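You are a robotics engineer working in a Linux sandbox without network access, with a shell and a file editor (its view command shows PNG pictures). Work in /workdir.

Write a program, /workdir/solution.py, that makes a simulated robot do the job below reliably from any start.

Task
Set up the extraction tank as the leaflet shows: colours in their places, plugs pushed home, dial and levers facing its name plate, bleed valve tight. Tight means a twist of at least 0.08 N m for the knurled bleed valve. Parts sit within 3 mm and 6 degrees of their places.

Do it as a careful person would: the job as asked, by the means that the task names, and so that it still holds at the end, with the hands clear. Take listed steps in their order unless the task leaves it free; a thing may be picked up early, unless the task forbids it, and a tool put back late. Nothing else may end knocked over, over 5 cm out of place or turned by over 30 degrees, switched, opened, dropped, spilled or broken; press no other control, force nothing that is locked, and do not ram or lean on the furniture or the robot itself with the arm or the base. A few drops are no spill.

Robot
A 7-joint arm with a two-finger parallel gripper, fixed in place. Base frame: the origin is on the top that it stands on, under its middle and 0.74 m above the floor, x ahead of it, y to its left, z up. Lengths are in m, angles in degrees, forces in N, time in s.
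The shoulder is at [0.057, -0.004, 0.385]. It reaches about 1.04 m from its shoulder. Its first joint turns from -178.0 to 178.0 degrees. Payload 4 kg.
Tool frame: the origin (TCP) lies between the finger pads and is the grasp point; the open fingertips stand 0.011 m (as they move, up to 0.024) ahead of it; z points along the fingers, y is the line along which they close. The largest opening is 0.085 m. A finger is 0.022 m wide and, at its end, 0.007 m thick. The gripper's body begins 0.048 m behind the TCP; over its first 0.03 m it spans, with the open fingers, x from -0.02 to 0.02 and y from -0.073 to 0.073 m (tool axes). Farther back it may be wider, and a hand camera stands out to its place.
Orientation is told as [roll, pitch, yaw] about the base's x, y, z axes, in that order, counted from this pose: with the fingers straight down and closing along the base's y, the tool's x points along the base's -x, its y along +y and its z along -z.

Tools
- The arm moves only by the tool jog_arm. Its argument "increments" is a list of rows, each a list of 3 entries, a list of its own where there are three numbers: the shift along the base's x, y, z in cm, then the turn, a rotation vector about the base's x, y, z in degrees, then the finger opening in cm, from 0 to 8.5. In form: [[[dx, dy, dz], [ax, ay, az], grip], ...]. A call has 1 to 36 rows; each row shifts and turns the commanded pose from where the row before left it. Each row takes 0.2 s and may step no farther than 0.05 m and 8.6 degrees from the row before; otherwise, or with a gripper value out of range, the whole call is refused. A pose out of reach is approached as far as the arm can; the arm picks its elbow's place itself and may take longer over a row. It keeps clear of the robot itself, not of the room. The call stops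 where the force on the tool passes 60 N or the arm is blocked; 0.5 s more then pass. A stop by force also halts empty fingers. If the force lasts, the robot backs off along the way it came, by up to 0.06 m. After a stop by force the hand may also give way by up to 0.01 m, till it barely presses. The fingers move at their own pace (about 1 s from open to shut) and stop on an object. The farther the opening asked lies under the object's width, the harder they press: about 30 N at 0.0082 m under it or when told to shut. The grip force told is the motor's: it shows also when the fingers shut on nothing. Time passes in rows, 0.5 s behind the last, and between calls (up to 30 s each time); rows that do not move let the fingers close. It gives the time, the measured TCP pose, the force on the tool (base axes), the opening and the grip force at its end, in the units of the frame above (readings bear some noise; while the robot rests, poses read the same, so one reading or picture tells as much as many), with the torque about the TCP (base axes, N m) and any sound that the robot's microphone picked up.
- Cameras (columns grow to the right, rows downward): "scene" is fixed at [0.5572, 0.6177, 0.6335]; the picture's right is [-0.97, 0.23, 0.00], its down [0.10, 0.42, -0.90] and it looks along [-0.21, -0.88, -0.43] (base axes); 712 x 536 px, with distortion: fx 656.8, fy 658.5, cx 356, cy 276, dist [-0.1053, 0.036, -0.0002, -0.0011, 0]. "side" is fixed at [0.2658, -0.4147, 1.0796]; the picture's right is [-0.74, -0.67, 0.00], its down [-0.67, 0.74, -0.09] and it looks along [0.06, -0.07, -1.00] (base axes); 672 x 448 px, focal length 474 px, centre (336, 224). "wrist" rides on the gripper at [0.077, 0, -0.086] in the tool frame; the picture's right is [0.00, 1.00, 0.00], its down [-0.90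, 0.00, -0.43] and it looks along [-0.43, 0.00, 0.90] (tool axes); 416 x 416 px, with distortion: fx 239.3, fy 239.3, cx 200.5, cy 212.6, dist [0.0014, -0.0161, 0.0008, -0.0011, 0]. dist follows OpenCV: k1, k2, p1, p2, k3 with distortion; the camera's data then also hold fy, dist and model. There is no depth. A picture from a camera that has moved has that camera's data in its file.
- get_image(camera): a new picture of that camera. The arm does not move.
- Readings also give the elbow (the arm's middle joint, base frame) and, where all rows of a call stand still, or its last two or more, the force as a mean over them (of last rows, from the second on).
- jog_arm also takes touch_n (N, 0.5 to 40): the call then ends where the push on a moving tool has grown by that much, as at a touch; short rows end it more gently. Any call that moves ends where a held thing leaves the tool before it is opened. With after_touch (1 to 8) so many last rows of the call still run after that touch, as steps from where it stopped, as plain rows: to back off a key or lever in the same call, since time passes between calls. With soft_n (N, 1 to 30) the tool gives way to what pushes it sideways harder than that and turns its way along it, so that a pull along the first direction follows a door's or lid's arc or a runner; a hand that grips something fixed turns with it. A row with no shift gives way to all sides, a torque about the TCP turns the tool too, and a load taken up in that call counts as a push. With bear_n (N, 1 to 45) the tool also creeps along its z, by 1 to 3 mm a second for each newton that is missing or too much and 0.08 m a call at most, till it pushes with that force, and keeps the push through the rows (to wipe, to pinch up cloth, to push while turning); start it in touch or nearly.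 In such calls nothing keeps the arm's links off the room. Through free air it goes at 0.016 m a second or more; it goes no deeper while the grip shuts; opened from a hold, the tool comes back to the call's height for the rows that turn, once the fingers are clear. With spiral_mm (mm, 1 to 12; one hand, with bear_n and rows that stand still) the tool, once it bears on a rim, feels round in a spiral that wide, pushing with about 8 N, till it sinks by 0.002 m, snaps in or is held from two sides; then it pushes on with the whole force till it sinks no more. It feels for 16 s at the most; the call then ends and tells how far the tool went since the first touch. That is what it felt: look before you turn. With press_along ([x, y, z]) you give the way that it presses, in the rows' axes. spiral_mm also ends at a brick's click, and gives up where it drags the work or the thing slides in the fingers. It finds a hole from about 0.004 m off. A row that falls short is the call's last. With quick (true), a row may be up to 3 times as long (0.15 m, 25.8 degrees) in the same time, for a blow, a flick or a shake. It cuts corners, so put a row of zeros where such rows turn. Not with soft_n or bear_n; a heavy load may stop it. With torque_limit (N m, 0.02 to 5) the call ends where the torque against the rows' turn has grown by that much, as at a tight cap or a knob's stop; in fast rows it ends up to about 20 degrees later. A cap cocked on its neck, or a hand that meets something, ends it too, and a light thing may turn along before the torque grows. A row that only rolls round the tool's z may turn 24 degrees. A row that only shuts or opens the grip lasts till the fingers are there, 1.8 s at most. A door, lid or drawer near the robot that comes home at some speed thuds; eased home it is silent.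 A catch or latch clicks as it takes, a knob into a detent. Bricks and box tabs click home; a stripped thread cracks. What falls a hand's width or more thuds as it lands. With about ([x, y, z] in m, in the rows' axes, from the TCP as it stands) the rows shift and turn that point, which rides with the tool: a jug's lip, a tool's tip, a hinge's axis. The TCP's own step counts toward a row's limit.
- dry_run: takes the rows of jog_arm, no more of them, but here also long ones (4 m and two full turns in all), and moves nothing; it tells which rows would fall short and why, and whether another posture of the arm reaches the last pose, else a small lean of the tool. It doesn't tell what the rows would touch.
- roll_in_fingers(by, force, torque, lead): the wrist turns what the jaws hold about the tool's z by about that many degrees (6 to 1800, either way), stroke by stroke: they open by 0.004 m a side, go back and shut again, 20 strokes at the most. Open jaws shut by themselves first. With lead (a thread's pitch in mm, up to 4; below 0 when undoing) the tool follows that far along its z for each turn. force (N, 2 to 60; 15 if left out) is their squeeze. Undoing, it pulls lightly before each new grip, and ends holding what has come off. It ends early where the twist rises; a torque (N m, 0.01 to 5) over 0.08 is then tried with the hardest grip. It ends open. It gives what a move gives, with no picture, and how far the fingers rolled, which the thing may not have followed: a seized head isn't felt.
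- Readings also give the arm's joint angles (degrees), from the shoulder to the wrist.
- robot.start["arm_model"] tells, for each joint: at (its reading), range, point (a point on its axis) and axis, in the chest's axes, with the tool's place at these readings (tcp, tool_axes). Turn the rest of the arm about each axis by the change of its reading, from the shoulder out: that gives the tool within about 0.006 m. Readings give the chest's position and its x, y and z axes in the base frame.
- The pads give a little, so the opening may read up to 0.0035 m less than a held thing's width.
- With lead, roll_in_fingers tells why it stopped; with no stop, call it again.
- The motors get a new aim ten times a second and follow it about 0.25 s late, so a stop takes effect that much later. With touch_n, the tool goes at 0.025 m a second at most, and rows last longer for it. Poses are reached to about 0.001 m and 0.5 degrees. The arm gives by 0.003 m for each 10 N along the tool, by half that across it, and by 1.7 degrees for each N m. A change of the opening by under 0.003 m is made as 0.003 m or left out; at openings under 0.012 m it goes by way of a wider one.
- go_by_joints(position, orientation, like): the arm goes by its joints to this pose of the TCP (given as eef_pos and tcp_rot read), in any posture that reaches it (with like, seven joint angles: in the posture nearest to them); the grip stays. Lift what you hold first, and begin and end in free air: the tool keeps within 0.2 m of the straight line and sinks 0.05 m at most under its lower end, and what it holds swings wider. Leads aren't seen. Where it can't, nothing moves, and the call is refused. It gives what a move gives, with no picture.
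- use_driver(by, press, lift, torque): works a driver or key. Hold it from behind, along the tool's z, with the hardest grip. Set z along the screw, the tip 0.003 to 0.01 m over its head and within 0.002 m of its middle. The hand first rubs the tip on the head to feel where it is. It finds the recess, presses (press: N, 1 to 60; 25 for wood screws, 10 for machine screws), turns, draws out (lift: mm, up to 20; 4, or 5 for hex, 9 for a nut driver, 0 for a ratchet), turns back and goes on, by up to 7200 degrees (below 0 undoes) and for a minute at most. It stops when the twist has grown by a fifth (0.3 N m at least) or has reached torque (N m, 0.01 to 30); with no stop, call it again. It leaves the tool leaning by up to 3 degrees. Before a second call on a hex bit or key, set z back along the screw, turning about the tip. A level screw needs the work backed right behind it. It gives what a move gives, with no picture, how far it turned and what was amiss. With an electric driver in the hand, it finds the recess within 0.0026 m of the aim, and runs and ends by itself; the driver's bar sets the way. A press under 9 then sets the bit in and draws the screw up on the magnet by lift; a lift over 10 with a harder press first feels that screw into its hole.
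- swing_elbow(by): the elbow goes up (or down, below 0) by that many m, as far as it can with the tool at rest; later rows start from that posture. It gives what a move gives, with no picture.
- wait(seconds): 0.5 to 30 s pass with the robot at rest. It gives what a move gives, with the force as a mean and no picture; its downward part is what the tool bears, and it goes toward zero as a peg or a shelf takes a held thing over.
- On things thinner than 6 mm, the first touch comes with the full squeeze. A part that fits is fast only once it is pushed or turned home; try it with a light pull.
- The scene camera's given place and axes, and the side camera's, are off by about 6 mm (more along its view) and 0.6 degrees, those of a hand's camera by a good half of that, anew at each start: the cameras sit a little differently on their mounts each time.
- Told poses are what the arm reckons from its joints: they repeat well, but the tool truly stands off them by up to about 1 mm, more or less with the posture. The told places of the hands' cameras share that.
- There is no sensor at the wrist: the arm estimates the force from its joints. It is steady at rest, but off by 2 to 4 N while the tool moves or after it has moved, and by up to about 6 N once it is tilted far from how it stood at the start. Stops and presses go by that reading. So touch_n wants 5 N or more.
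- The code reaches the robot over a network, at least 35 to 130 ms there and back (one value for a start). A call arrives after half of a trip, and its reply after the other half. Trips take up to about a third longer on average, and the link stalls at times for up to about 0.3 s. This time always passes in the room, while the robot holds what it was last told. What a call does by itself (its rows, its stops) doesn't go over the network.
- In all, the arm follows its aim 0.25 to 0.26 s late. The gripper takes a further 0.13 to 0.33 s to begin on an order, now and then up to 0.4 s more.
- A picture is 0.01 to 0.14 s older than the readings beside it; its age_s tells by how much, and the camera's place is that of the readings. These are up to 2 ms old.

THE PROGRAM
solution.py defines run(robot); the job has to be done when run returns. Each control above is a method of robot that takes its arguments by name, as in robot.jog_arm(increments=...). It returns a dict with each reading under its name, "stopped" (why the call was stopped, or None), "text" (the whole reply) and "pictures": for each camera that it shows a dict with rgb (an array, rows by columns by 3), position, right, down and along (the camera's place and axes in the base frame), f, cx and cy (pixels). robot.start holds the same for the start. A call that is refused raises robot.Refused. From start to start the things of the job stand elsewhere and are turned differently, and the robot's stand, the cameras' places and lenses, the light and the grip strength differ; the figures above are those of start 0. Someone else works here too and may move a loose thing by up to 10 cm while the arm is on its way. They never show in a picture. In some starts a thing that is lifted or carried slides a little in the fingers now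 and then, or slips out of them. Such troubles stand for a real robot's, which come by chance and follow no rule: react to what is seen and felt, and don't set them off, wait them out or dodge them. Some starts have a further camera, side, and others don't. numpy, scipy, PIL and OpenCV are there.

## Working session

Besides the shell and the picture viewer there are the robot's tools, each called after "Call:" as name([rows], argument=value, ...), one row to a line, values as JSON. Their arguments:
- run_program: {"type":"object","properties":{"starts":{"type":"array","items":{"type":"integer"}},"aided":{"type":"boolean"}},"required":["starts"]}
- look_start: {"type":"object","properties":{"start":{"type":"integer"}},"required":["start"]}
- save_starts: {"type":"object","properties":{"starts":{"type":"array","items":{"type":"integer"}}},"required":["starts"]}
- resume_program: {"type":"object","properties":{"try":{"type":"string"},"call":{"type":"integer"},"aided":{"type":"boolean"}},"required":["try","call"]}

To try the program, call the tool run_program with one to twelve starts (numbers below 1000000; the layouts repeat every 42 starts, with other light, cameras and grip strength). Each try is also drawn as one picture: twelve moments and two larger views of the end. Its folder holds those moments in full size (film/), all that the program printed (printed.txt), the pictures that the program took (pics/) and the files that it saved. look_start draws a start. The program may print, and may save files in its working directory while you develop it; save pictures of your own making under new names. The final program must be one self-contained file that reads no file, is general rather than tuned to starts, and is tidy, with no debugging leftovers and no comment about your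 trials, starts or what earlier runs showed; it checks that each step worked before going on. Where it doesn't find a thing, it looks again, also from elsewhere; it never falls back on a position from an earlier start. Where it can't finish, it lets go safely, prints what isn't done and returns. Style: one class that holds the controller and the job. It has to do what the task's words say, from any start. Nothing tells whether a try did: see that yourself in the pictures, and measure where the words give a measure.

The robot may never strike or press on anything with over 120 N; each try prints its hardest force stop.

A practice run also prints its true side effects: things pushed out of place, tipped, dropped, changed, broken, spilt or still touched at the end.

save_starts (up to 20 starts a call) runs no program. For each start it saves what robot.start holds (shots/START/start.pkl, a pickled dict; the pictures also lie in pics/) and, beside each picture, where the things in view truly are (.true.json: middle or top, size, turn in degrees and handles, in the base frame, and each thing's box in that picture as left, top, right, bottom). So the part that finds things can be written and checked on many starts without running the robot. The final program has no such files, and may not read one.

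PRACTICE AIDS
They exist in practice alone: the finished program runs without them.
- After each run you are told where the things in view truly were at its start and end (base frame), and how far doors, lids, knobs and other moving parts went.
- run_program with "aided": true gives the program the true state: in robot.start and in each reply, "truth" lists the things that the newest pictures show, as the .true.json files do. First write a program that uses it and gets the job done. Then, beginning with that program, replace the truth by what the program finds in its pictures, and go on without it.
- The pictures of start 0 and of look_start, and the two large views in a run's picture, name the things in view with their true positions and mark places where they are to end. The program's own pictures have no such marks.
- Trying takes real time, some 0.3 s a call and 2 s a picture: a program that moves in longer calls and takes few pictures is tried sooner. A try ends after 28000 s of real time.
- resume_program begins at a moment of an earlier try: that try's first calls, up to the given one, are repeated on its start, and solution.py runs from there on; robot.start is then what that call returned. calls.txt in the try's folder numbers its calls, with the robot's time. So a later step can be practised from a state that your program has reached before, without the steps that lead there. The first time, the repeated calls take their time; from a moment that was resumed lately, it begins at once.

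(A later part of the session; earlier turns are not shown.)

```bash
cd /workdir && ls && wc -l src/*.py dev/spy.py && cat dev/mk.sh && cat src/a_geom.py src/a_shape.py
```

```text
dev
pics
runs
shots
solution.py
src
src_013
start0
viz
  105 src/a_geom.py
  183 src/a_shape.py
   54 src/b_cam.py
  150 src/b_fit.py
  246 src/b_search.py
  130 src/c_kin.py
  141 src/c_parts.py
  170 src/c_plan.py
  166 src/d_motion.py
  255 src/e_see.py
  254 src/f_job.py
   89 dev/spy.py
 1943 total
#!/bin/bash
cd /workdir; cat src/*.py dev/spy.py $@ > solution.py; python -c "import ast;ast.parse(open('solution.py').read())" && python -m pyflakes solution.py 2>/dev/null | grep -v "imported\|redefinition"; true
"""Sets up the extraction tank as its leaflet shows.

Every part is found in the hand camera's pictures by fitting a model of it, is moved with a
grasp that is checked for reach and room, and is looked at again after each move.
Lengths are in metres and angles in degrees, except in the tables of shapes (millimetres).
"""
from functools import lru_cache
from types import SimpleNamespace

import cv2
import numpy as np
from scipy.spatial import ConvexHull
from scipy.spatial.transform import Rotation

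MM = 0.001
EX, EY, EZ = np.eye(3)
DOWN = np.diag([-1.0, 1.0, -1.0])


# ---------------------------------------------------------------- frames

def unit(v):
    v = np.asarray(v, float)
    return v / np.maximum(np.linalg.norm(v, axis=-1, keepdims=True), 1e-12)


def turn(axis, degrees):
    """Rotation matrices about an axis, for one angle or many."""
    return Rotation.from_rotvec(unit(axis) * np.radians(degrees)[..., None]).as_matrix()


def rotvec(R):
    return Rotation.from_matrix(R).as_rotvec(degrees=True)


def frame(R=np.eye(3), p=(0, 0, 0)):
    R, p = np.asarray(R, float), np.asarray(p, float)
    T = np.zeros(np.broadcast_shapes(R.shape[:-2], p.shape[:-1]) + (4, 4))
    T[..., :3, :3], T[..., :3, 3], T[..., 3, 3] = R, p, 1
    return T


def inverse(T):
    R = np.swapaxes(T[..., :3, :3], -1, -2)
    return frame(R, -(R @ T[..., :3, 3:])[..., 0])


def carry(T, points):
    """Points (n, 3) as seen from outside the frame or frames T."""
    return points @ np.swapaxes(T[..., :3, :3], -1, -2) + T[..., None, :3, 3]


def spot(T, point):
    return T[..., :3, :3] @ np.asarray(point, float) + T[..., :3, 3]


def shifted(T, by):
    return frame(T[..., :3, :3], T[..., :3, 3] + by)


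def axes(z, x):
    """Rotation whose z is the given one and whose x is as near as can be to the given one."""
    z = unit(z)
    y = unit(np.cross(z, x))
    return np.stack([np.cross(y, z), y, np.broadcast_to(z, y.shape)], -1)


def between(a, b):
    """Angle between two directions."""
    return np.degrees(np.arccos(np.clip(np.sum(unit(a) * unit(b), -1), -1, 1)))


def heading(v):
    return np.degrees(np.arctan2(v[..., 1], v[..., 0]))


def wrap(angle):
    return (angle + 180) % 360 - 180


def swing(a, b):
    """Rotation vector of the shortest turn from direction a to direction b."""
    return unit(np.cross(a, b)) * between(a, b)[..., None]


def from_rotvec(v):
    return Rotation.from_rotvec(v, degrees=True).as_matrix()


def gap(A, B):
    """Distance and angle between two frames."""
    return (np.linalg.norm(A[:3, 3] - B[:3, 3]),
            np.linalg.norm(rotvec(A[:3, :3] @ B[:3, :3].T)))


def lean_and_yaw(R):
    """A tool orientation as a lean from straight down (rotation vector) and a yaw."""
    lean = swing(-EZ, R[..., :, 2])
    upright = from_rotvec(-lean) @ R
    return lean, heading(-upright[..., :, 0])


def tool_rotation(lean, yaw):
    return from_rotvec(lean) @ turn(EZ, yaw) @ DOWN


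# ---------------------------------------------------------------- shapes (mm)

def box_lines(b):
    x0, x1, y0, y1, z0, z1 = b
    ring = [(x0, y0), (x1, y0), (x1, y1), (x0, y1)]
    lines = [((*ring[k], z), (*ring[k - 1], z)) for z in (z1, z0) for k in range(4)]
    return lines + [((*c, z0), (*c, z1)) for c in ring]


def across(axis):
    a = unit(np.cross(axis, EX if abs(axis[0]) < 0.9 else EY))
    return a, np.cross(axis, a)


def stations(a, b, pitch):
    a, b = np.asarray(a, float), np.asarray(b, float)
    n = max(1, round(np.linalg.norm(b - a) / pitch))
    return a + (np.arange(n)[:, None] + 0.5) / n * (b - a)


def field(xs, ys, zs):
    return np.stack(np.meshgrid(xs, ys, zs), -1).reshape(-1, 3)


def post(r, z0, z1, colour=None, x=0, y=0):
    return (x, y, z0), (x, y, z1), r, colour


def rim_lines(x, y, z):
    return box_lines((-x, x, -y, y, z, z))[:4]


def skin_of(boxes, rods, pitch):
    """Patches of the coloured surfaces: rows of place, outward normal times area, and colour."""
    patches = []
    for *box, colour in boxes:
        low, high = np.reshape(box, (3, 2)).T
        for k in range(3):
            i, j = (k + 1) % 3, (k + 2) % 3
            us, vs = (stations([low[m]], [high[m]], pitch)[:, 0] for m in (i, j))
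            area = (high - low)[i] * (high - low)[j] / len(us) / len(vs)
            patches += [(np.roll([level, u, v], k), sign * area * np.eye(3)[k], colour)
                        for level, sign in ((low[k], -1), (high[k], 1)) for u in us for v in vs]
    for a, b, r, colour in rods:
        axis, centres = unit(np.subtract(b, a)), stations(a, b, pitch)
        angles = stations([0], [2 * np.pi], min(pitch / r, 1.0))
        outward = np.cos(angles) * across(axis)[0] + np.sin(angles) * across(axis)[1]
        area = 2 * np.pi * r * np.linalg.norm(np.subtract(b, a)) / len(centres) / len(angles)
        patches += [(c + r * n, area * n, colour) for c in centres for n in outward]
        patches += [(end + 0.7 * r * n, sign * np.pi * r * r / len(angles) * axis, colour)
                    for end, sign in ((a, -1), (b, 1)) for n in outward]
    return patches


def shape(boxes=(), rods=(), holes=(), lines=(), glass=(), patches=(), pitch=1.5, **facts):
    """A body made of coloured boxes and rods, with holes (x, y, floor, top, radius), lines and patches."""
    body = SimpleNamespace(
        boxes=np.array([b[:6] for b in boxes], float).reshape(-1, 3, 2) * MM,
        glass=np.array(glass, float).reshape(-1, 3, 2) * MM,
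        holes=np.array(holes, float).reshape(-1, 5) * MM,
        rods=[(np.array(a) * MM, np.array(b) * MM, r * MM) for a, b, r, _ in rods], pitch=pitch * MM, **facts)
    rings = [(np.array([x, y, top]), EZ, r) for x, y, _, top, r in holes]
    rings += [(np.array(end), unit(np.subtract(b, a)), r) for a, b, r, _ in rods for end in (a, b)]
    points, tangents = [], []
    for a, b in list(lines) + [line for box in boxes for line in box_lines(box[:6])]:
        points.append(stations(a, b, pitch))
        tangents.append(np.tile(unit(np.subtract(b, a)), (len(points[-1]), 1)))
    for centre, axis, r in rings:
        angle = stations([0], [2 * np.pi], min(pitch, 2.0) / r)
        a, b = across(axis)
        points.append(centre + r * (np.cos(angle) * a + np.sin(angle) * b))
        tangents.append(np.cos(angle) * b - np.sin(angle) * a)
    body.points, body.tangents = np.concatenate(points) * MM, np.concatenate(tangents)
    body.middle = (body.points.min(0) + body.points.max(0)) / 2
    body.size = np.linalg.norm(body.points - body.middle, axis=1).max()
    extent = np.concatenate([body.points, *np.swapaxes(body.glass, 1, 2)])
    body.corners = field(*zip(extent.min(0), extent.max(0)))
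    skin = [p for p in skin_of(boxes, rods, max(6, body.size / MM / 5))
            if p[2] and distance_to(body, (p[0] + 0.2 * unit(p[1])) * MM) > 0] + list(patches)
    body.paint = SimpleNamespace(points=np.array([p[0] for p in skin]) * MM, normals=np.array([p[1] for p in skin]),
                                 colours=np.array([p[2] for p in skin]))
    return body


def make_thing(body, T, name=None):
    """A body at a pose; while it is held, in_hand is its pose in the tool's frame and hold the way it is gripped."""
    return SimpleNamespace(body=body, T=T, name=name, in_hand=None, hold=None, hung=None, merit=0, fast=False)


def middle_of(thing):
    return spot(thing.T, thing.body.middle)


def stands(thing):
    return thing.T[2, 2] > 0.85


def blocked(body, points, eye, skin=0.3 * MM):
    """Which points the body hides from the eye (all in the body's frame)."""
    d = eye - points
    d = np.where(np.abs(d) < 1e-9, 1e-9, d)
    hit = np.zeros(len(points), bool)
    for box in body.boxes:
        t0, t1 = (box[:, 0] + skin - points) / d, (box[:, 1] - skin - points) / d
        hit |= np.maximum(np.minimum(t0, t1).max(1), 0) < np.minimum(np.maximum(t0, t1).min(1), 1)
    for a, b, r in body.rods:
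        axis, length = unit(b - a), np.linalg.norm(b - a)
        h, dh = (points - a) @ axis, d @ axis + 1e-12
        o, e = points - a - h[:, None] * axis, d - dh[:, None] * axis
        A, B = np.sum(e * e, 1) + 1e-12, np.sum(o * e, 1)
        disc = B * B - A * (np.sum(o * o, 1) - (r - skin) ** 2)
        root = np.sqrt(np.maximum(disc, 0))
        t0, t1 = (skin - h) / dh, (length - skin - h) / dh
        enter = np.maximum(np.maximum((-B - root) / A, np.minimum(t0, t1)), 0)
        hit |= (disc > 0) & (enter < np.minimum(np.minimum((root - B) / A, np.maximum(t0, t1)), 1))
    return hit


def outline(body, eye):
    """Points and tangents of all edges of the body, with the flanks of its rods as seen from the eye."""
    points, tangents = [body.points], [body.tangents]
    for a, b, r in body.rods:
        axis = unit(b - a)
        out = eye - a - ((eye - a) @ axis) * axis
        c = min(r / (np.linalg.norm(out) + 1e-9), 1)
        line = stations(a, b, min(body.pitch, 1.5 * MM))
        for sign in (-1, 1):
            points.append(line + r * (c * unit(out) + sign * np.sqrt(1 - c * c) * np.cross(axis, unit(out))))
            tangents.append(np.tile(axis, (len(line), 1)))
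    return np.concatenate(points), np.concatenate(tangents)


def distance_to(body, points, hollow=False):
    """Signed distance of points (..., 3) from the body, in its frame; its holes count if it is hollow."""
    best = np.full(points.shape[:-1], 1.0)
    for box in [*body.boxes, *body.glass]:
        q = np.abs(points - box.mean(1)) - (box[:, 1] - box[:, 0]) / 2
        best = np.minimum(best, np.linalg.norm(np.maximum(q, 0), axis=-1) + np.minimum(q.max(-1), 0))
    for a, b, r in body.rods:
        axis, o = unit(b - a), points - (a + b) / 2
        h = o @ axis
        dr = np.sqrt(np.maximum(np.sum(o * o, -1) - h * h, 0)) - r
        dh = np.abs(h) - np.linalg.norm(b - a) / 2
        best = np.minimum(best, np.hypot(np.maximum(dr, 0), np.maximum(dh, 0)) + np.minimum(np.maximum(dr, dh), 0))
    for x, y, floor, _, r in body.holes if hollow else ():
        best = np.maximum(best, np.minimum(r - np.hypot(points[..., 0] - x, points[..., 1] - y), points[..., 2] - floor))
    return best


def apart(thing, other):
    """The width of the gap between two things."""
    return distance_to(other.body, carry(inverse(other.T) @ thing.T, thing.body.points)).min()


def finger_reach(width):
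    """How far the fingertips stand ahead of the TCP at an opening."""
    return np.sqrt(0.0575 ** 2 - (width / 2 - 0.0055) ** 2) - 0.033


def hand_blocks(width):
    """The hand at an opening, as eight-cornered blocks in the tool's frame."""
    w, tip = width / MM / 2, finger_reach(width) / MM
    knee = (min(w + 50, 73), -64 - 0.5 * max(w - 15, 0))
    side_views = [
        (11, [(w, tip), (w + 7, tip), (w + 7.5, tip - 7), (w, tip - 7)]),
        (11.5, [(w, tip - 7), (w + 11.5, tip - 9), (w + 13, tip - 35), (w, tip - 35)]),
        (14, [(w + 0.5, tip - 35), (w + 15, tip - 35), (w + 32, tip - 47), (w + 1, tip - 52)]),
        (8, [(w + 18, tip - 52), (w + 32, tip - 47), knee, (knee[0] - 18, knee[1])]),
        (19.5, [(w + 1, tip - 42), (w + 14, tip - 42), (21, -78), (6, -78)]),
        (15, [(30, -76), knee, (knee[0] - 5, knee[1] - 20), (30, -96)])]
    blocks = [[(x, s * y, z) for x in (-half, half) for y, z in quad]
              for half, quad in side_views for s in (-1, 1)]
    profiles = [
        (23, [(-15, -48), (15, -48), (15, -75), (-15, -75)]),
        (38, [(-20, -72), (20, -72), (38, -100), (-38, -100)]),
        (19, [(-55, -79), (-28, -79), (-28, -126), (-55, -126)]),
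        (23, [(62, -97), (89, -82), (102, -106), (74, -124)]),
        (12, [(36, -116), (66, -102), (74, -118), (36, -134)]),
        (46, [(36, -124), (80, -124), (80, -178), (36, -178)])]
    blocks += [[(x, y, z) for y in (-half, half) for x, z in quad] for half, quad in profiles]
    return np.array(blocks) * MM
```

```bash
cd /workdir && cat src/b_cam.py src/b_fit.py
```

```text
# ---------------------------------------------------------------- pictures

CAMERA = frame(axes([-0.4301, 0, 0.9027], EY), [0.077, 0, -0.087])
HUES = {"red": (-8, 20, 0.33), "orange": (-55, 16, 0.42), "yellow": (-87, 15, 0.4),
        "blue": (140, 16, 0.52), "teal": (180, 14, 0.36)}


def lens_of(picture):
    return SimpleNamespace(
        f=np.array([picture["f"], picture.get("fy", picture["f"])], float),
        centre=np.array([picture["cx"], picture["cy"]], float) - 0.5,
        dist=np.array(picture.get("dist", np.zeros(5)), float),
        size=np.array(picture["rgb"].shape[1::-1]))


def told_camera(picture):
    R = axes(picture["along"], picture["right"])
    return frame(R, picture["position"])


def to_pixels(lens, local):
    """Pixels of points given in the camera's frame; points out of its cone land far outside."""
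    z = np.maximum(local[..., 2], 1e-4)
    x, y = local[..., 0] / z, local[..., 1] / z
    r2 = np.minimum(x * x + y * y, 2.0)
    k1, k2, p1, p2, k3 = lens.dist
    gain = 1 + r2 * (k1 + r2 * (k2 + r2 * k3))
    xy, near = x * y, r2 < 2.0
    u = x * gain + near * (2 * p1 * xy + p2 * (r2 + 2 * x * x))
    v = y * gain + near * (p1 * (r2 + 2 * y * y) + 2 * p2 * xy)
    return np.stack([u, v], -1) * lens.f + lens.centre


def project(view, points):
    return to_pixels(view.lens, (points - view.T[:3, 3]) @ view.T[:3, :3])


def rays(view, pixels):
    K = np.diag([*view.lens.f, 1.0])
    K[:2, 2] = view.lens.centre
    flat = cv2.undistortPoints(np.asarray(pixels, float).reshape(-1, 1, 2), K, view.lens.dist)[:, 0]
    return unit(np.c_[flat, np.ones(len(flat))]) @ view.T[:3, :3].T


def sample(image, pixels):
    """Bilinear values of an image at pixels (..., 2); zero outside."""
    flat = np.clip(pixels, -9, 9999).reshape(-1, 2).astype(np.float32)
    grid = np.concatenate([flat, np.zeros((-len(flat) % 1024, 2), np.float32)]).reshape(-1, 1024, 2)
    if not len(flat):
        return np.zeros(pixels.shape[:-1] + image.shape[2:], image.dtype)
    values = cv2.remap(image, grid, None, cv2.INTER_LINEAR)
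    return values.reshape((-1,) + image.shape[2:])[:len(flat)].reshape(pixels.shape[:-1] + image.shape[2:])


# ---------------------------------------------------------------- fitting shapes to pictures

def hand_mask(lens, mount, width):
    """Pixels that the hand leaves free."""
    free = np.ones(lens.size[::-1], np.uint8)
    for block in hand_blocks(width)[:14]:
        local = carry(inverse(mount), block)
        local[:, 2] = np.maximum(local[:, 2], 0.02)
        corners = np.clip(local[:, :2] / local[:, 2:] * lens.f + lens.centre, -3000, 3000)
        cv2.fillConvexPoly(free, cv2.convexHull(corners.round().astype(np.int32)), 0)
    free[0] = free[int(0.83 * len(free)):] = free[:, [0, -1]] = 0
    return cv2.erode(free, np.ones((7, 7), np.uint8))


def make_view(picture, tool, mount, width):
    lens = lens_of(picture)
    return SimpleNamespace(lens=lens, tool=tool, T=tool @ mount, width=width, free=hand_mask(lens, mount, width),
                           image=cv2.GaussianBlur(picture["rgb"].astype(np.float32), (0, 0), 0.5))


def visible(view, thing, others, points):
    """Which points (in the thing's frame) the view shows."""
    eye, world = view.T[:3, 3], carry(thing.T, points)
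    local = (world - eye) @ view.T[:3, :3]
    seen = (local[:, 2] > 0.03) & (sample(view.free, to_pixels(view.lens, local)) > 0) & (world[:, 2] > -3 * MM)
    sight = unit(middle_of(thing) - eye)
    for other in [thing, *others]:
        off = np.cross(middle_of(other) - eye, sight)
        if seen.any() and off @ off < (other.body.size + 1.3 * thing.body.size) ** 2:
            back = inverse(other.T)
            seen[seen] = ~blocked(other.body, carry(back, world[seen]), spot(back, eye))
    return seen


def hidden_share(thing, others, eye):
    """The share of a thing that others hide from an eye."""
    points = carry(thing.T, thing.body.points[::12])
    hidden = np.zeros(len(points), bool)
    for other in others:
        if np.linalg.norm(middle_of(other) - middle_of(thing)) < other.body.size + 0.08:
            hidden |= blocked(other.body, carry(inverse(other.T), points), spot(inverse(other.T), eye))
    return hidden.mean()


def nearest_edges(view, world, tangents, reach):
    """Searches across projected edges for the picture's own: offsets, normals and strengths."""
    uv = project(view, world)
    t = project(view, world + tangents * MM) - uv
    foreshortened = np.linalg.norm(t, axis=1) / (view.lens.f[0] * MM / np.linalg.norm(world - view.T[:3, 3], axis=1))
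    t = unit(t)
    n = t[:, ::-1] * [-1, 1]
    s = np.arange(-reach - 1.5, reach + 1.6, 0.5)
    line = uv[:, None] + s[:, None] * n[:, None]
    profile = sum(sample(view.image, line + k * t[:, None]) for k in (-0.8, 0, 0.8)) / 3
    step = profile[:, 3:] - profile[:, :-3]
    grey = step.mean(2)
    slope = np.sqrt(grey ** 2 + 4 * np.mean((step - grey[..., None]) ** 2, 2))
    slope /= profile.mean((1, 2))[:, None] + 25
    s = (np.arange(slope.shape[1]) * 0.5 - reach - 0.75)[1:-1]
    left, mid, right = slope[:, :-2], slope[:, 1:-1], slope[:, 2:]
    merit = np.minimum(mid, 0.35) ** 0.7 * np.exp(-(s / reach) ** 2) * ((mid >= left) & (mid > right))
    merit *= sample(view.free, line[:, 3:3 + len(s)]) > 0
    i, k = np.arange(len(uv)), merit.argmax(1)
    curve = np.minimum(left[i, k] - 2 * mid[i, k] + right[i, k], -1e-6)
    offset = s[k] + np.clip(0.25 * (left[i, k] - right[i, k]) / curve, -0.25, 0.25)
    strength = np.clip((mid[i, k] - 0.025) / 0.1, 0, 1) * (merit[i, k] > 0)
    return offset, n, strength, np.clip(foreshortened, 0, 1)


def edge_rows(view, thing, others, reach):
    """Edge offsets of a thing in one view, and how they change with its pose and the camera's."""
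    points, tangents = outline(thing.body, spot(inverse(thing.T), view.T[:3, 3]))
    seen = visible(view, thing, others, points)
    world = carry(thing.T, points[seen])
    offset, n, strength, share = nearest_edges(view, world, tangents[seen] @ thing.T[:3, :3].T, reach)
    local = (world - view.T[:3, 3]) @ view.T[:3, :3]
    m = np.c_[n, -np.sum(n * local[:, :2], 1) / local[:, 2]] * view.lens.f[0] / local[:, 2:]
    outer = m @ view.T[:3, :3].T
    return SimpleNamespace(offset=offset, strength=strength, share=share, seen=seen, normal=outer,
                           by_pose=np.c_[outer, np.cross(world - thing.T[:3, 3], outer)],
                           by_camera=-np.c_[m, np.cross(local, m)])


def trust(rows, reach):
    return rows.strength * rows.share / (1 + (rows.offset / (0.25 * reach + 0.15)) ** 2)


def nudged(T, step):
    return frame(Rotation.from_rotvec(step[3:]).as_matrix() @ T[:3, :3], T[:3, 3] + step[:3])


def fit(thing, views, others, slack, reaches=(5, 4, 3, 2, 2, 1.5), basis=np.eye(3), anchor=None):
    """Moves a thing onto its edges in the views.

    slack gives how far it may stray from the anchor: three shifts (mm) and three turns (degrees)
    along the columns of basis.
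    """
    anchor = thing.T if anchor is None else anchor
    B = np.kron(np.eye(2), basis)
    prior = B @ np.diag(1 / (np.array(slack) * ([MM] * 3 + [np.pi / 180] * 3)) ** 2) @ B.T
    for reach in reaches:
        rows = [edge_rows(view, thing, others, reach) for view in views]
        J, r = np.concatenate([q.by_pose for q in rows]), np.concatenate([q.offset for q in rows])
        w = np.concatenate([trust(q, reach) for q in rows]) / (0.4 * reach) ** 2
        strayed = np.r_[thing.T[:3, 3] - anchor[:3, 3], np.radians(rotvec(thing.T[:3, :3] @ anchor[:3, :3].T))]
        thing.T = nudged(thing.T, np.linalg.solve(J.T @ (J * w[:, None]) + prior, J.T @ (w * r) - prior @ strayed))


def support(thing, views, others):
    """The share of a thing's visible edges that the pictures confirm."""
    rows = [edge_rows(view, thing, others, 2) for view in views]
    found = sum(np.sum(q.share * q.strength * np.exp(-(q.offset / 0.9) ** 2)) for q in rows)
    return found / (sum(q.share.sum() for q in rows) + 10)


def slide_onto_edges(thing, view, shifts):
    """The thing, moved by that one of many shifts at which its edges fit the view best."""
    points = carry(thing.T, thing.body.points[::2])
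    pixels = project(view, points + shifts[:, None])
    normals = unit(project(view, points + thing.body.tangents[::2] @ thing.T[:3, :3].T * MM) - project(view, points))
    normals = normals[:, ::-1] * [-1, 1]
    shade = np.log(view.image.mean(2) + 25)
    steps = np.abs(sample(shade, pixels + normals) - sample(shade, pixels - normals))
    found = []
    for k in spread_out(shifts, np.minimum(steps, 0.25).sum(1), 1.5 * MM, 12):
        found.append(make_thing(thing.body, shifted(thing.T, shifts[k])))
        fit(found[-1], [view], [], [2, 2, 2, 0.01, 0.01, 0.01], (3, 2, 2))
    return max(found, key=lambda moved: support(moved, [view], []))


def calibrate(views, thing, mount, own_view, fingers):
    """How the camera sits on the hand, from views of a thing that stands still and a view of the fingers."""
    degree, start = np.pi / 180, thing.T
    spread = np.r_[[4 * MM] * 3, [0.6 * degree] * 3, [20 * MM] * 2, 0.1 * MM, [0.03 * degree] * 2, 5 * degree,
                   [0.15 * MM] * 3, [0.02 * degree] * 2, 0.3 * degree, ([0.7 * MM] * 3 + [0.07 * degree] * 3) * len(views)]
    x = np.zeros(len(spread))
    for wide in (10, 8, 6, 5, 4, 3, 2, 2, 1.5):
        H, g = np.diag(spread ** -2), -x * spread ** -2
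        for k, view in enumerate([own_view, *views]):
            own, reach = np.arange(6) + 12 + 6 * k, wide if k else min(wide, 2.5)
            view.T = view.tool @ mount @ nudged(np.eye(4), x[:6] + x[own])
            rows = edge_rows(view, thing if k else fingers, [], reach)
            J, used = np.c_[rows.by_camera, rows.by_pose * (k > 0), rows.by_camera], np.r_[np.arange(12), own]
            weighted = J.T * trust(rows, reach) / (0.4 * reach) ** 2
            H[np.ix_(used, used)] += weighted @ J
            g[used] += weighted @ rows.offset
        x += np.linalg.solve(H, g)
        thing.T = nudged(start, x[6:12])
    return mount @ nudged(np.eye(4), x[:6])
```

```bash
cd /workdir && cat src/b_search.py src/c_kin.py
```

```text
# ---------------------------------------------------------------- finding things by their colours

def ramp(value, soft):
    return np.clip(0.5 + value / (2 * soft), 0, 1)


def tints(image):
    logs = np.log(image.astype(np.float32) + 4)
    return logs[..., [0, 2]] - logs[..., 1:2]


def colour_cast(views):
    """The camera's tint, taken from the green table top."""
    found = np.concatenate([tints(v.image)[(v.free > 0) & (np.abs(v.image.max(2) - 138) < 108)] for v in views])
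    green = -found.sum(1)
    low, high = np.percentile(green, [60, 90])
    return np.median(found[(green > low) & (green < high)], 0) + np.float32([0.2, 0.12])


def colour_maps(view, cast):
    """For each colour's name, how much each pixel looks like it (0 to 1)."""
    u, v = np.moveaxis(tints(view.image) - cast, -1, 0)
    hue, depth = np.degrees(np.arctan2(v, u)), np.hypot(u, v)
    maps = {name: ramp(half - np.abs(wrap(hue - at)), 4) * ramp(depth - least, 0.3 * least)
            for name, (at, half, least) in HUES.items()}
    maps["table"] = ramp(-u - v - 0.17, 0.05) * ramp(0.5 - depth, 0.05) * ramp(-v + 0.01, 0.03)
    maps["grey"] = ramp(0.17 - np.abs(u + v), 0.05) * ramp(0.36 - depth, 0.06)
    maps["tinted"] = ramp(depth - 0.17, 0.05)
    bright = view.image.mean(2)
    around = cv2.medianBlur(np.where(view.free > 0, bright, np.median(bright)).astype(np.uint8), 71)
    light = np.log((bright + 8) / (around + 8.0))
    maps["white"] = maps["grey"] * ramp(light + 0.12, 0.3) * ramp(0.3 - (v - u), 0.15)
    maps["black"] = ramp(-light - 0.3, 0.25) * ramp(0.4 - depth, 0.1) * ramp(0.3 - np.abs(u + v), 0.1)
    return {name: m.astype(np.float32) for name, m in maps.items()}


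def table_heading(picture):
    """The direction from the robot in which the fixed camera sees most of the green top."""
    steps = np.arange(-0.85, 0.85, 0.01)
    places = field(steps, steps, 0)
    rgb = sample(picture["rgb"], project(SimpleNamespace(lens=lens_of(picture), T=told_camera(picture)), places))
    seen = (np.abs(np.linalg.norm(places, axis=1) - 0.6) < 0.25) & rgb.any(1)
    green = -tints(rgb[seen]).sum(1)
    return heading(places[seen][green > 0.65 * np.percentile(green, 92)].mean(0))


def table_top(views):
    """The green top: its outline (rows of inward normal and offset) and how much of it is bare round each place."""
    steps = np.arange(-1.2, 1.2, 0.005)
    places = np.stack(np.meshgrid(steps, steps, [0.0]), -1)[:, :, 0]
    green = sum(sample(v.maps["table"] * v.free, project(v, places)) for v in views)
    green = green > 0.6 * sum(sample(v.free, project(v, places)) for v in views) + 0.05
    green = cv2.morphologyEx(green.astype(np.uint8), cv2.MORPH_OPEN, np.ones((5, 5), np.uint8))
    _, labels, stats, _ = cv2.connectedComponentsWithStats(cv2.dilate(green, np.ones((9, 9), np.uint8)))
    green = (green > 0) & (labels == 1 + stats[1:, cv2.CC_STAT_AREA].argmax())
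    return SimpleNamespace(edges=-ConvexHull(places[green][:, :2]).equations,
                           bare=0.005 * cv2.distanceTransform(green.astype(np.uint8), cv2.DIST_L2, 5))


def bare_round(top, points):
    return sample(top.bare, (points[..., :2] + 1.2) / 0.005)


def inset(top, points):
    """How far points lie inside the table's outline."""
    return np.min(points[..., :2] @ top.edges[:, :2].T + top.edges[:, 2], -1)


def pinhole(view, local):
    return local[..., :2] / np.maximum(local[..., 2:], 0.02) * np.float32(view.lens.f) + np.float32(view.lens.centre)


def likeness(body, poses, views):
    """How well the body's colours agree with the views at each of many poses (0 to 1)."""
    paint, scores, areas = body.paint, [], []
    for name in np.unique(paint.colours):
        points, normals = (a[paint.colours == name].astype(np.float32) for a in (paint.points, paint.normals))
        areas.append(np.linalg.norm(normals, axis=1).sum())
        agreed, seen = 0.035 * areas[-1] * (name in body.shy), 0.1 * areas[-1]
        for view in views:
            T = (inverse(view.T) @ poses).astype(np.float32)
            local = carry(T, points)
            pixels = pinhole(view, local)
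            facing = np.einsum("nij,nij->ni", normals @ np.swapaxes(T[:, :3, :3], 1, 2), local)
            weight = np.maximum(-facing / np.maximum(local[..., 2], 0.02), 0) * sample(view.free, pixels)
            agreed += np.sum(weight * sample(view.maps[name], pixels), 1)
            seen += weight.sum(1)
        scores.append(agreed / seen)
    return np.exp(np.average(np.log(np.array(scores) + 0.15), 0, np.array(areas) ** 0.25)) - 0.15


def spread_out(places, scores, apart, most):
    """Indices of the best places that keep apart from each other."""
    chosen, open_ = [], np.ones(len(scores), bool)
    while open_.any() and len(chosen) < most:
        chosen.append(np.where(open_, scores, -np.inf).argmax())
        open_ &= np.linalg.norm(places - places[chosen[-1]], axis=1) > apart
    return np.array(chosen, int)


def ground_level(places, others):
    """How much higher than on the board a small thing would lie at places."""
    level = np.zeros(len(places))
    for other in others:
        local = carry(inverse(other.T), places)[:, :2]
        for box in other.body.boxes if not other.body.small else ():
            inside = np.all((local > box[:2, 0]) & (local < box[:2, 1]), 1) & (box[2, 1] < 0.12)
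            level = np.maximum(level, inside * (other.T[2, 3] + box[2, 1] - 0.024))
    return level


def sightings(body, views, others, centre, radius, top):
    """Points round a centre at which the views agree on the body's telling colour."""
    name, _, spacing = body.mark
    steps = np.arange(-radius, radius, 0.6 * spacing * MM)
    places = np.stack(np.meshgrid(centre[0] + steps, centre[1] + steps, centre[2] + np.array(body.heights) * MM), -1).reshape(-1, 3)
    places = places[(np.linalg.norm(places[:, :2] - centre[:2], axis=1) < radius) & (inset(top, places) > -0.7 * body.size)]
    places = (places + body.small * ground_level(places, others)[:, None] * EZ).astype(np.float32)
    votes, seen = 0, 0.4
    for view in views:
        blur = 0.4 * spacing * MM * view.lens.f[0] / np.linalg.norm(view.T[:3, 3] - centre)
        pixels = pinhole(view, carry(inverse(view.T).astype(np.float32), places))
        votes += sample(cv2.GaussianBlur(view.maps[name] * view.free, (0, 0), blur), pixels)
        seen += sample(view.free, pixels)
    votes = votes / seen
    places, votes = places[votes > 0.04].astype(float), votes[votes > 0.04]
    for other in others:
        votes *= distance_to(other.body, carry(inverse(other.T), places)) > 0
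    strong = votes > 0.25 * votes.max(initial=0)
    return places[strong][spread_out(places[strong], votes[strong], spacing * MM, 14000 // len(body.rests))]


def landmarks(body, poses):
    """Points by which two poses of a body are told apart, as one row for each pose."""
    offsets = np.array([-EZ, EZ] if body.round else [-EZ, EZ, EY]) * body.size * 0.7
    return carry(poses, body.middle + offsets).reshape(len(poses), -1)


def climb(body, poses, views, shift, twist, chance, steps=8):
    """Improves the likeness of each pose by ever smaller random changes."""
    for scale in np.geomspace(1, 0.15, steps):
        jitter = chance.normal(size=(len(poses), 20, 6)) * scale * np.r_[shift, twist]
        jitter[:, 0] = 0
        R = from_rotvec(jitter[..., 3:].reshape(-1, 3)).reshape(len(poses), -1, 3, 3) @ poses[:, None, :3, :3]
        pivot = spot(poses, np.array(body.mark[1]) * MM)[:, None] + jitter[..., :3] * MM
        trials = frame(R, pivot - R @ (np.array(body.mark[1]) * MM))
        scores = likeness(body, trials.reshape(-1, 4, 4), views).reshape(len(poses), -1)
        poses = trials[np.arange(len(poses)), scores.argmax(1)]
    return poses, scores.max(1)


def merit(thing, views, others):
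    """How well edges and colours agree with a thing, less what it floats or sinks into others."""
    score = support(thing, views, others) + 0.6 * likeness(thing.body, thing.T[None], views)[0]
    if thing.in_hand is not None or not thing.body.small:
        return score
    points = carry(thing.T, thing.body.points[::3])
    rest = min([points[:, 2].min()] + [distance_to(o.body, carry(inverse(o.T), points), True).min() for o in others])
    return score - 0.04 * np.clip(abs(rest) / MM - 2, 0, 8)


def hop(thing, views, others, slack, chance, tries):
    """Fits a thing again from poses near the best so far, so as not to rest on a wrong edge."""
    best, most = thing.T, merit(thing, views, others)
    for _ in range(tries):
        step = chance.normal(size=6) * slack * np.r_[[0.5 * MM] * 3, [0.3 * np.pi / 180] * 3]
        thing.T = nudged(shifted(best, spot(best, thing.body.middle) - best[:3, 3]), step) @ frame(p=-thing.body.middle)
        fit(thing, views, others, slack, (4, 3, 2, 2))
        score = merit(thing, views, others)
        if score > most:
            best, most = thing.T, score
    thing.T = best
    return most


def holes_for(thing, radius):
    """Poses in a thing's frame at which a foot of a radius would stand in one of its holes."""
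    return [frame(p=[x, y, floor]) for x, y, floor, _, r in thing.body.holes if -0.2 * MM < r - radius < 1.5 * MM]


def overlaps(thing, other):
    """Whether two small parts claim the same room."""
    core = np.concatenate([stations(a, b, 3 * MM) for a, b, _ in thing.body.rods])
    return np.mean(distance_to(other.body, carry(inverse(other.T) @ thing.T, core)) < -2 * MM) > 0.25


def without(view, things):
    """The view with the small parts among the things blanked out."""
    free = view.free.copy()
    for thing in things:
        if thing.body.small:
            pixels = np.clip(project(view, carry(thing.T, thing.body.points)), -999, 999)
            cv2.fillConvexPoly(free, cv2.convexHull(pixels.round().astype(np.int32)), 0)
    return SimpleNamespace(**{**vars(view), "free": cv2.erode(free, np.ones((3, 3), np.uint8))})


def candidates(body, views, others, centre, radius, top, chance, breadth):
    """Things that might be the body somewhere round a centre, each with its merit, the best first."""
    rest = [without(view, others) for view in views]
    places = sightings(body, rest, others, centre, radius, top)
    mark, slack, apart = np.array(body.mark[1]) * MM, np.array(body.slack), 2.2 * body.mark[2] * MM
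    poses = frame(body.rests, places[:, None] - body.rests @ mark).reshape(-1, 4, 4)
    poses = poses[carry(poses, body.points[::10])[..., 2].min(1) > -8 * MM]
    sites = []
    if len(poses):
        scores, marks = likeness(body, poses, rest), spot(poses, mark)
        for k in spread_out(marks, scores, apart, 10):
            near = np.flatnonzero(np.linalg.norm(marks - marks[k], axis=1) <= apart)
            near = near[spread_out(landmarks(body, poses[near]), scores[near], 0.6 * body.size, breadth)]
            sites.append(climb(body, poses[near], rest, 0.6 * slack[:3], 0.7 * slack[3:], chance))
    for hole in [o.T @ h for o in others if body.small and stands(o) for h in holes_for(o, body.foot)]:
        poses = hole @ frame(turn(EZ, np.arange(0, 360, 360 if body.round else 15)))
        scores = likeness(body, poses, rest)
        if np.linalg.norm(hole[:2, 3] - centre[:2]) < radius and scores.max() > 0.1:
            sites.append((poses[scores > 0.85 * scores.max()], scores[scores > 0.85 * scores.max()]))
    found, best = [], max([scores.max() for _, scores in sites], default=0)
    for poses, scores in sites:
        most = breadth if scores.max() > 0.9 * best else 4 if scores.max() > 0.6 * best else 1
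        for T in poses[spread_out(landmarks(body, poses), scores, 0.4 * body.size, most)]:
            found.append(make_thing(body, T))
            fit(found[-1], views, others, slack, (5, 3, 2, 2))
            found[-1].merit = merit(found[-1], views, others)
    found.sort(key=lambda thing: -thing.merit)
    for thing in found[:3]:
        thing.merit = hop(thing, views, others, slack, chance, 6)
    small = [other for other in others if other.body.small and body.small]
    return sorted([t for t in found if not any(overlaps(t, other) for other in small)], key=lambda t: -t.merit)


def plate_side(tank, views):
    """How much more the tank's -y wall than its +y wall shows a dark blue plate."""
    contrast = 0
    for view in views:
        for side in (-1, 1):
            if abs(spot(inverse(tank.T), view.T[:3, 3])[1] - side * 0.05) < 0.08:
                continue
            shades = []
            for xs in (np.arange(-40, 41, 4), np.r_[-70:-50:3, 52:72:3]):
                pixels = project(view, carry(tank.T, field(xs, side * 50.5, [14, 16, 18]) * MM))
                rgb = sample(view.image, pixels)[sample(view.free, pixels) > 0] + 4
                shades += [np.median(np.log(rgb[:, 2] / rgb[:, 0]) - 0.5 * np.log(rgb[:, 0]))] if len(rgb) > 9 else []
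            if len(shades) == 2:
                contrast -= side * (shades[0] - shades[1])
    return contrast

# ---------------------------------------------------------------- the arm

def measure_arm(start):
    """Shoulder position, link lengths and joint ranges from the robot's own model."""
    model = start["arm_model"]
    points, directions = np.array(model["point"]), np.array(model["axis"])
    along = lambda a, b, k: abs((np.asarray(a) - b) @ directions[k])
    shoulder = np.array([points[0, 0], points[0, 1], points[1, 2]])
    return SimpleNamespace(
        shoulder=np.array(start["chest position"]) + shoulder @ np.array(start["chest axes"]),
        upper=along(points[3], points[1], 2), fore=along(points[5], points[3], 4),
        hand=along(model["tcp"], points[5], 6), range=np.array(model["range"]))


def forward(arm, q):
    """Elbow, wrist and tool pose for joint angles (n, 7)."""
    R = turn(EZ, q[:, 0]) @ turn(EY, q[:, 1])
    elbow = arm.shoulder + arm.upper * R[:, :, 2]
    R = R @ turn(-EZ, q[:, 2]) @ turn(EY, q[:, 3])
    wrist = elbow + arm.fore * R[:, :, 2]
    R = R @ turn(-EZ, q[:, 4]) @ turn(EY, q[:, 5]) @ turn(-EZ, q[:, 6] + 180)
    return elbow, wrist, frame(R, wrist + arm.hand * R[:, :, 2])


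def stretch(arm, T):
    """Distance from shoulder to wrist at tool poses."""
    return np.linalg.norm(T[..., :3, 3] - arm.hand * T[..., :3, 2] - arm.shoulder, axis=-1)


def in_reach(arm, T):
    d = stretch(arm, T)
    return (d > 0.26) & (d < arm.upper + arm.fore - 0.008)


def pulled_in(arm, T):
    """The pose, drawn toward the shoulder if it is out of reach."""
    out = T[:3, 3] - arm.hand * T[:3, 2] - arm.shoulder
    return shifted(T, -unit(out) * max(np.linalg.norm(out) - (arm.upper + arm.fore - 0.012), 0))


def straight_legs(arm, start, end):
    """Stops between two postures, so close that the tool keeps near the straight line between them."""
    path = forward(arm, np.linspace(start, end, 9))[2][:, :3, 3]
    bulge = np.linalg.norm(path - np.linspace(path[0], path[-1], 9), axis=1).max()
    if bulge < 0.15 and path[:, 2].min() > min(path[0, 2], path[-1, 2]) - 0.035:
        return [end]
    middle = (start + end) / 2
    return straight_legs(arm, start, middle) + straight_legs(arm, middle, end)


def postures(arm, T, swings):
    """Joint angles (2 * len(swings), 7) that reach a pose with the elbow swung so far from the top."""
    wrist = T[:3, 3] - arm.hand * T[:3, 2]
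    d = np.clip(np.linalg.norm(wrist - arm.shoulder), 0.15, arm.upper + arm.fore - 1e-4)
    u = unit(wrist - arm.shoulder)
    side = unit(np.cross(EZ, u))
    a = np.radians(np.asarray(swings, float))[:, None]
    up = np.cos(a) * np.cross(u, side) + np.sin(a) * side
    foot = (arm.upper ** 2 - arm.fore ** 2 + d ** 2) / (2 * d)
    elbow = arm.shoulder + u * foot + up * np.sqrt(max(arm.upper ** 2 - foot ** 2, 0))
    hinge, upper, fore = np.cross(up, u), unit(elbow - arm.shoulder), unit(wrist - elbow)

    def ball(R, sign):
        """The three angles of a z-y-z joint."""
        first = np.degrees(np.arctan2(sign * R[:, 1, 2], sign * R[:, 0, 2]))
        both = np.degrees(np.arctan2(R[:, 1, 0] - R[:, 0, 1], R[:, 0, 0] + R[:, 1, 1]))
        return first, sign * np.degrees(np.arccos(np.clip(R[:, 2, 2], -1, 1))), wrap(both - first)

    q1, q2, q3 = ball(axes(upper, np.cross(hinge, upper)), np.where(upper[:, :2] @ u[:2] < 0, -1, 1))
    W = np.swapaxes(axes(fore, np.cross(hinge, fore)), 1, 2) @ T[:3, :3] @ turn(EZ, 180)
    found = []
    for sign in (1, -1):
        q5, q6, q7 = ball(W, sign)
        found.append(np.stack([q1, q2, -q3, between(upper, fore), -q5, q6, -q7], 1))
    return np.concatenate(found)


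@lru_cache(None)
def hand_balls(width):
    """Points on the hand's surface and balls along its neck: rows of x, y, z, radius."""
    balls = [[0, 0, z, 0.04] for z in np.arange(-0.12, -0.24, -0.02)]
    for k, block in enumerate(hand_blocks(width)):
        pitch = 0.006 if k < 4 else 0.012
        quads = block.reshape(2, 4, 3)[:, [0, 1, 3, 2]].reshape(2, 2, 2, 3)
        sizes = [np.linalg.norm(np.diff(quads, axis=a), axis=-1).max() for a in range(3)]
        weights = [np.linspace([1, 0], [0, 1], int(np.ceil(s / pitch)) + 1) for s in sizes]
        grid = np.einsum("ai,bj,ck,ijkd->abcd", *weights, quads)
        skin = np.ones(grid.shape[:3], bool)
        skin[1:-1, 1:-1, 1:-1] = False
        balls += [[*p, 0] for p in grid[skin]]
    return np.array(balls)


def body_balls(body):
    """Balls and points that stand for a carried body: rows of x, y, z, radius."""
    points = body.points[::max(1, len(body.points) // 150)]
    return np.c_[points, np.zeros(len(points))]


def arm_balls(arm, q):
    """Balls (n, m, 4) along the links for joint angles (n, 7)."""
    elbow, wrist, tool = forward(arm, q)
    links = [(arm.shoulder + 0 * elbow, elbow, 0.058), (elbow, wrist, 0.055),
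             (wrist, spot(tool, [0, 0, -0.24]), 0.052)]
    return np.stack([np.c_[a + s * (b - a), np.full(len(q), r)]
                     for a, b, r in links for s in np.linspace(0.1, 1, 7)], 1)


def clearance(balls, things, table=True):
    """Least distance between each group of balls (n, m, 4) and the things or the table, up to 3 cm."""
    flat = balls.reshape(-1, 4)
    bottoms = flat[:, 2] - flat[:, 3]
    least = np.minimum(bottoms, 0.03) if table else np.full(len(flat), 0.03)
    for thing in things:
        corners = carry(thing.T, thing.body.corners)
        low, high = corners.min(0) - 0.03, corners.max(0) + 0.03
        near = np.flatnonzero(bottoms < high[2])
        for k in (0, 1):
            near = near[np.abs(flat[near, k] - (low[k] + high[k]) / 2) < (high[k] - low[k]) / 2 + flat[near, 3]]
        if len(near):
            d = distance_to(thing.body, carry(inverse(thing.T), flat[near, :3])) - flat[near, 3]
            least[near] = np.minimum(least[near], d)
    return least.reshape(balls.shape[:-1]).min(-1)


def placed(balls, T):
    """Balls (m, 4) carried by frames (n, 4, 4)."""
    return np.concatenate([carry(T, balls[:, :3]), np.broadcast_to(balls[:, 3:], (len(T), len(balls), 1))], -1)
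```

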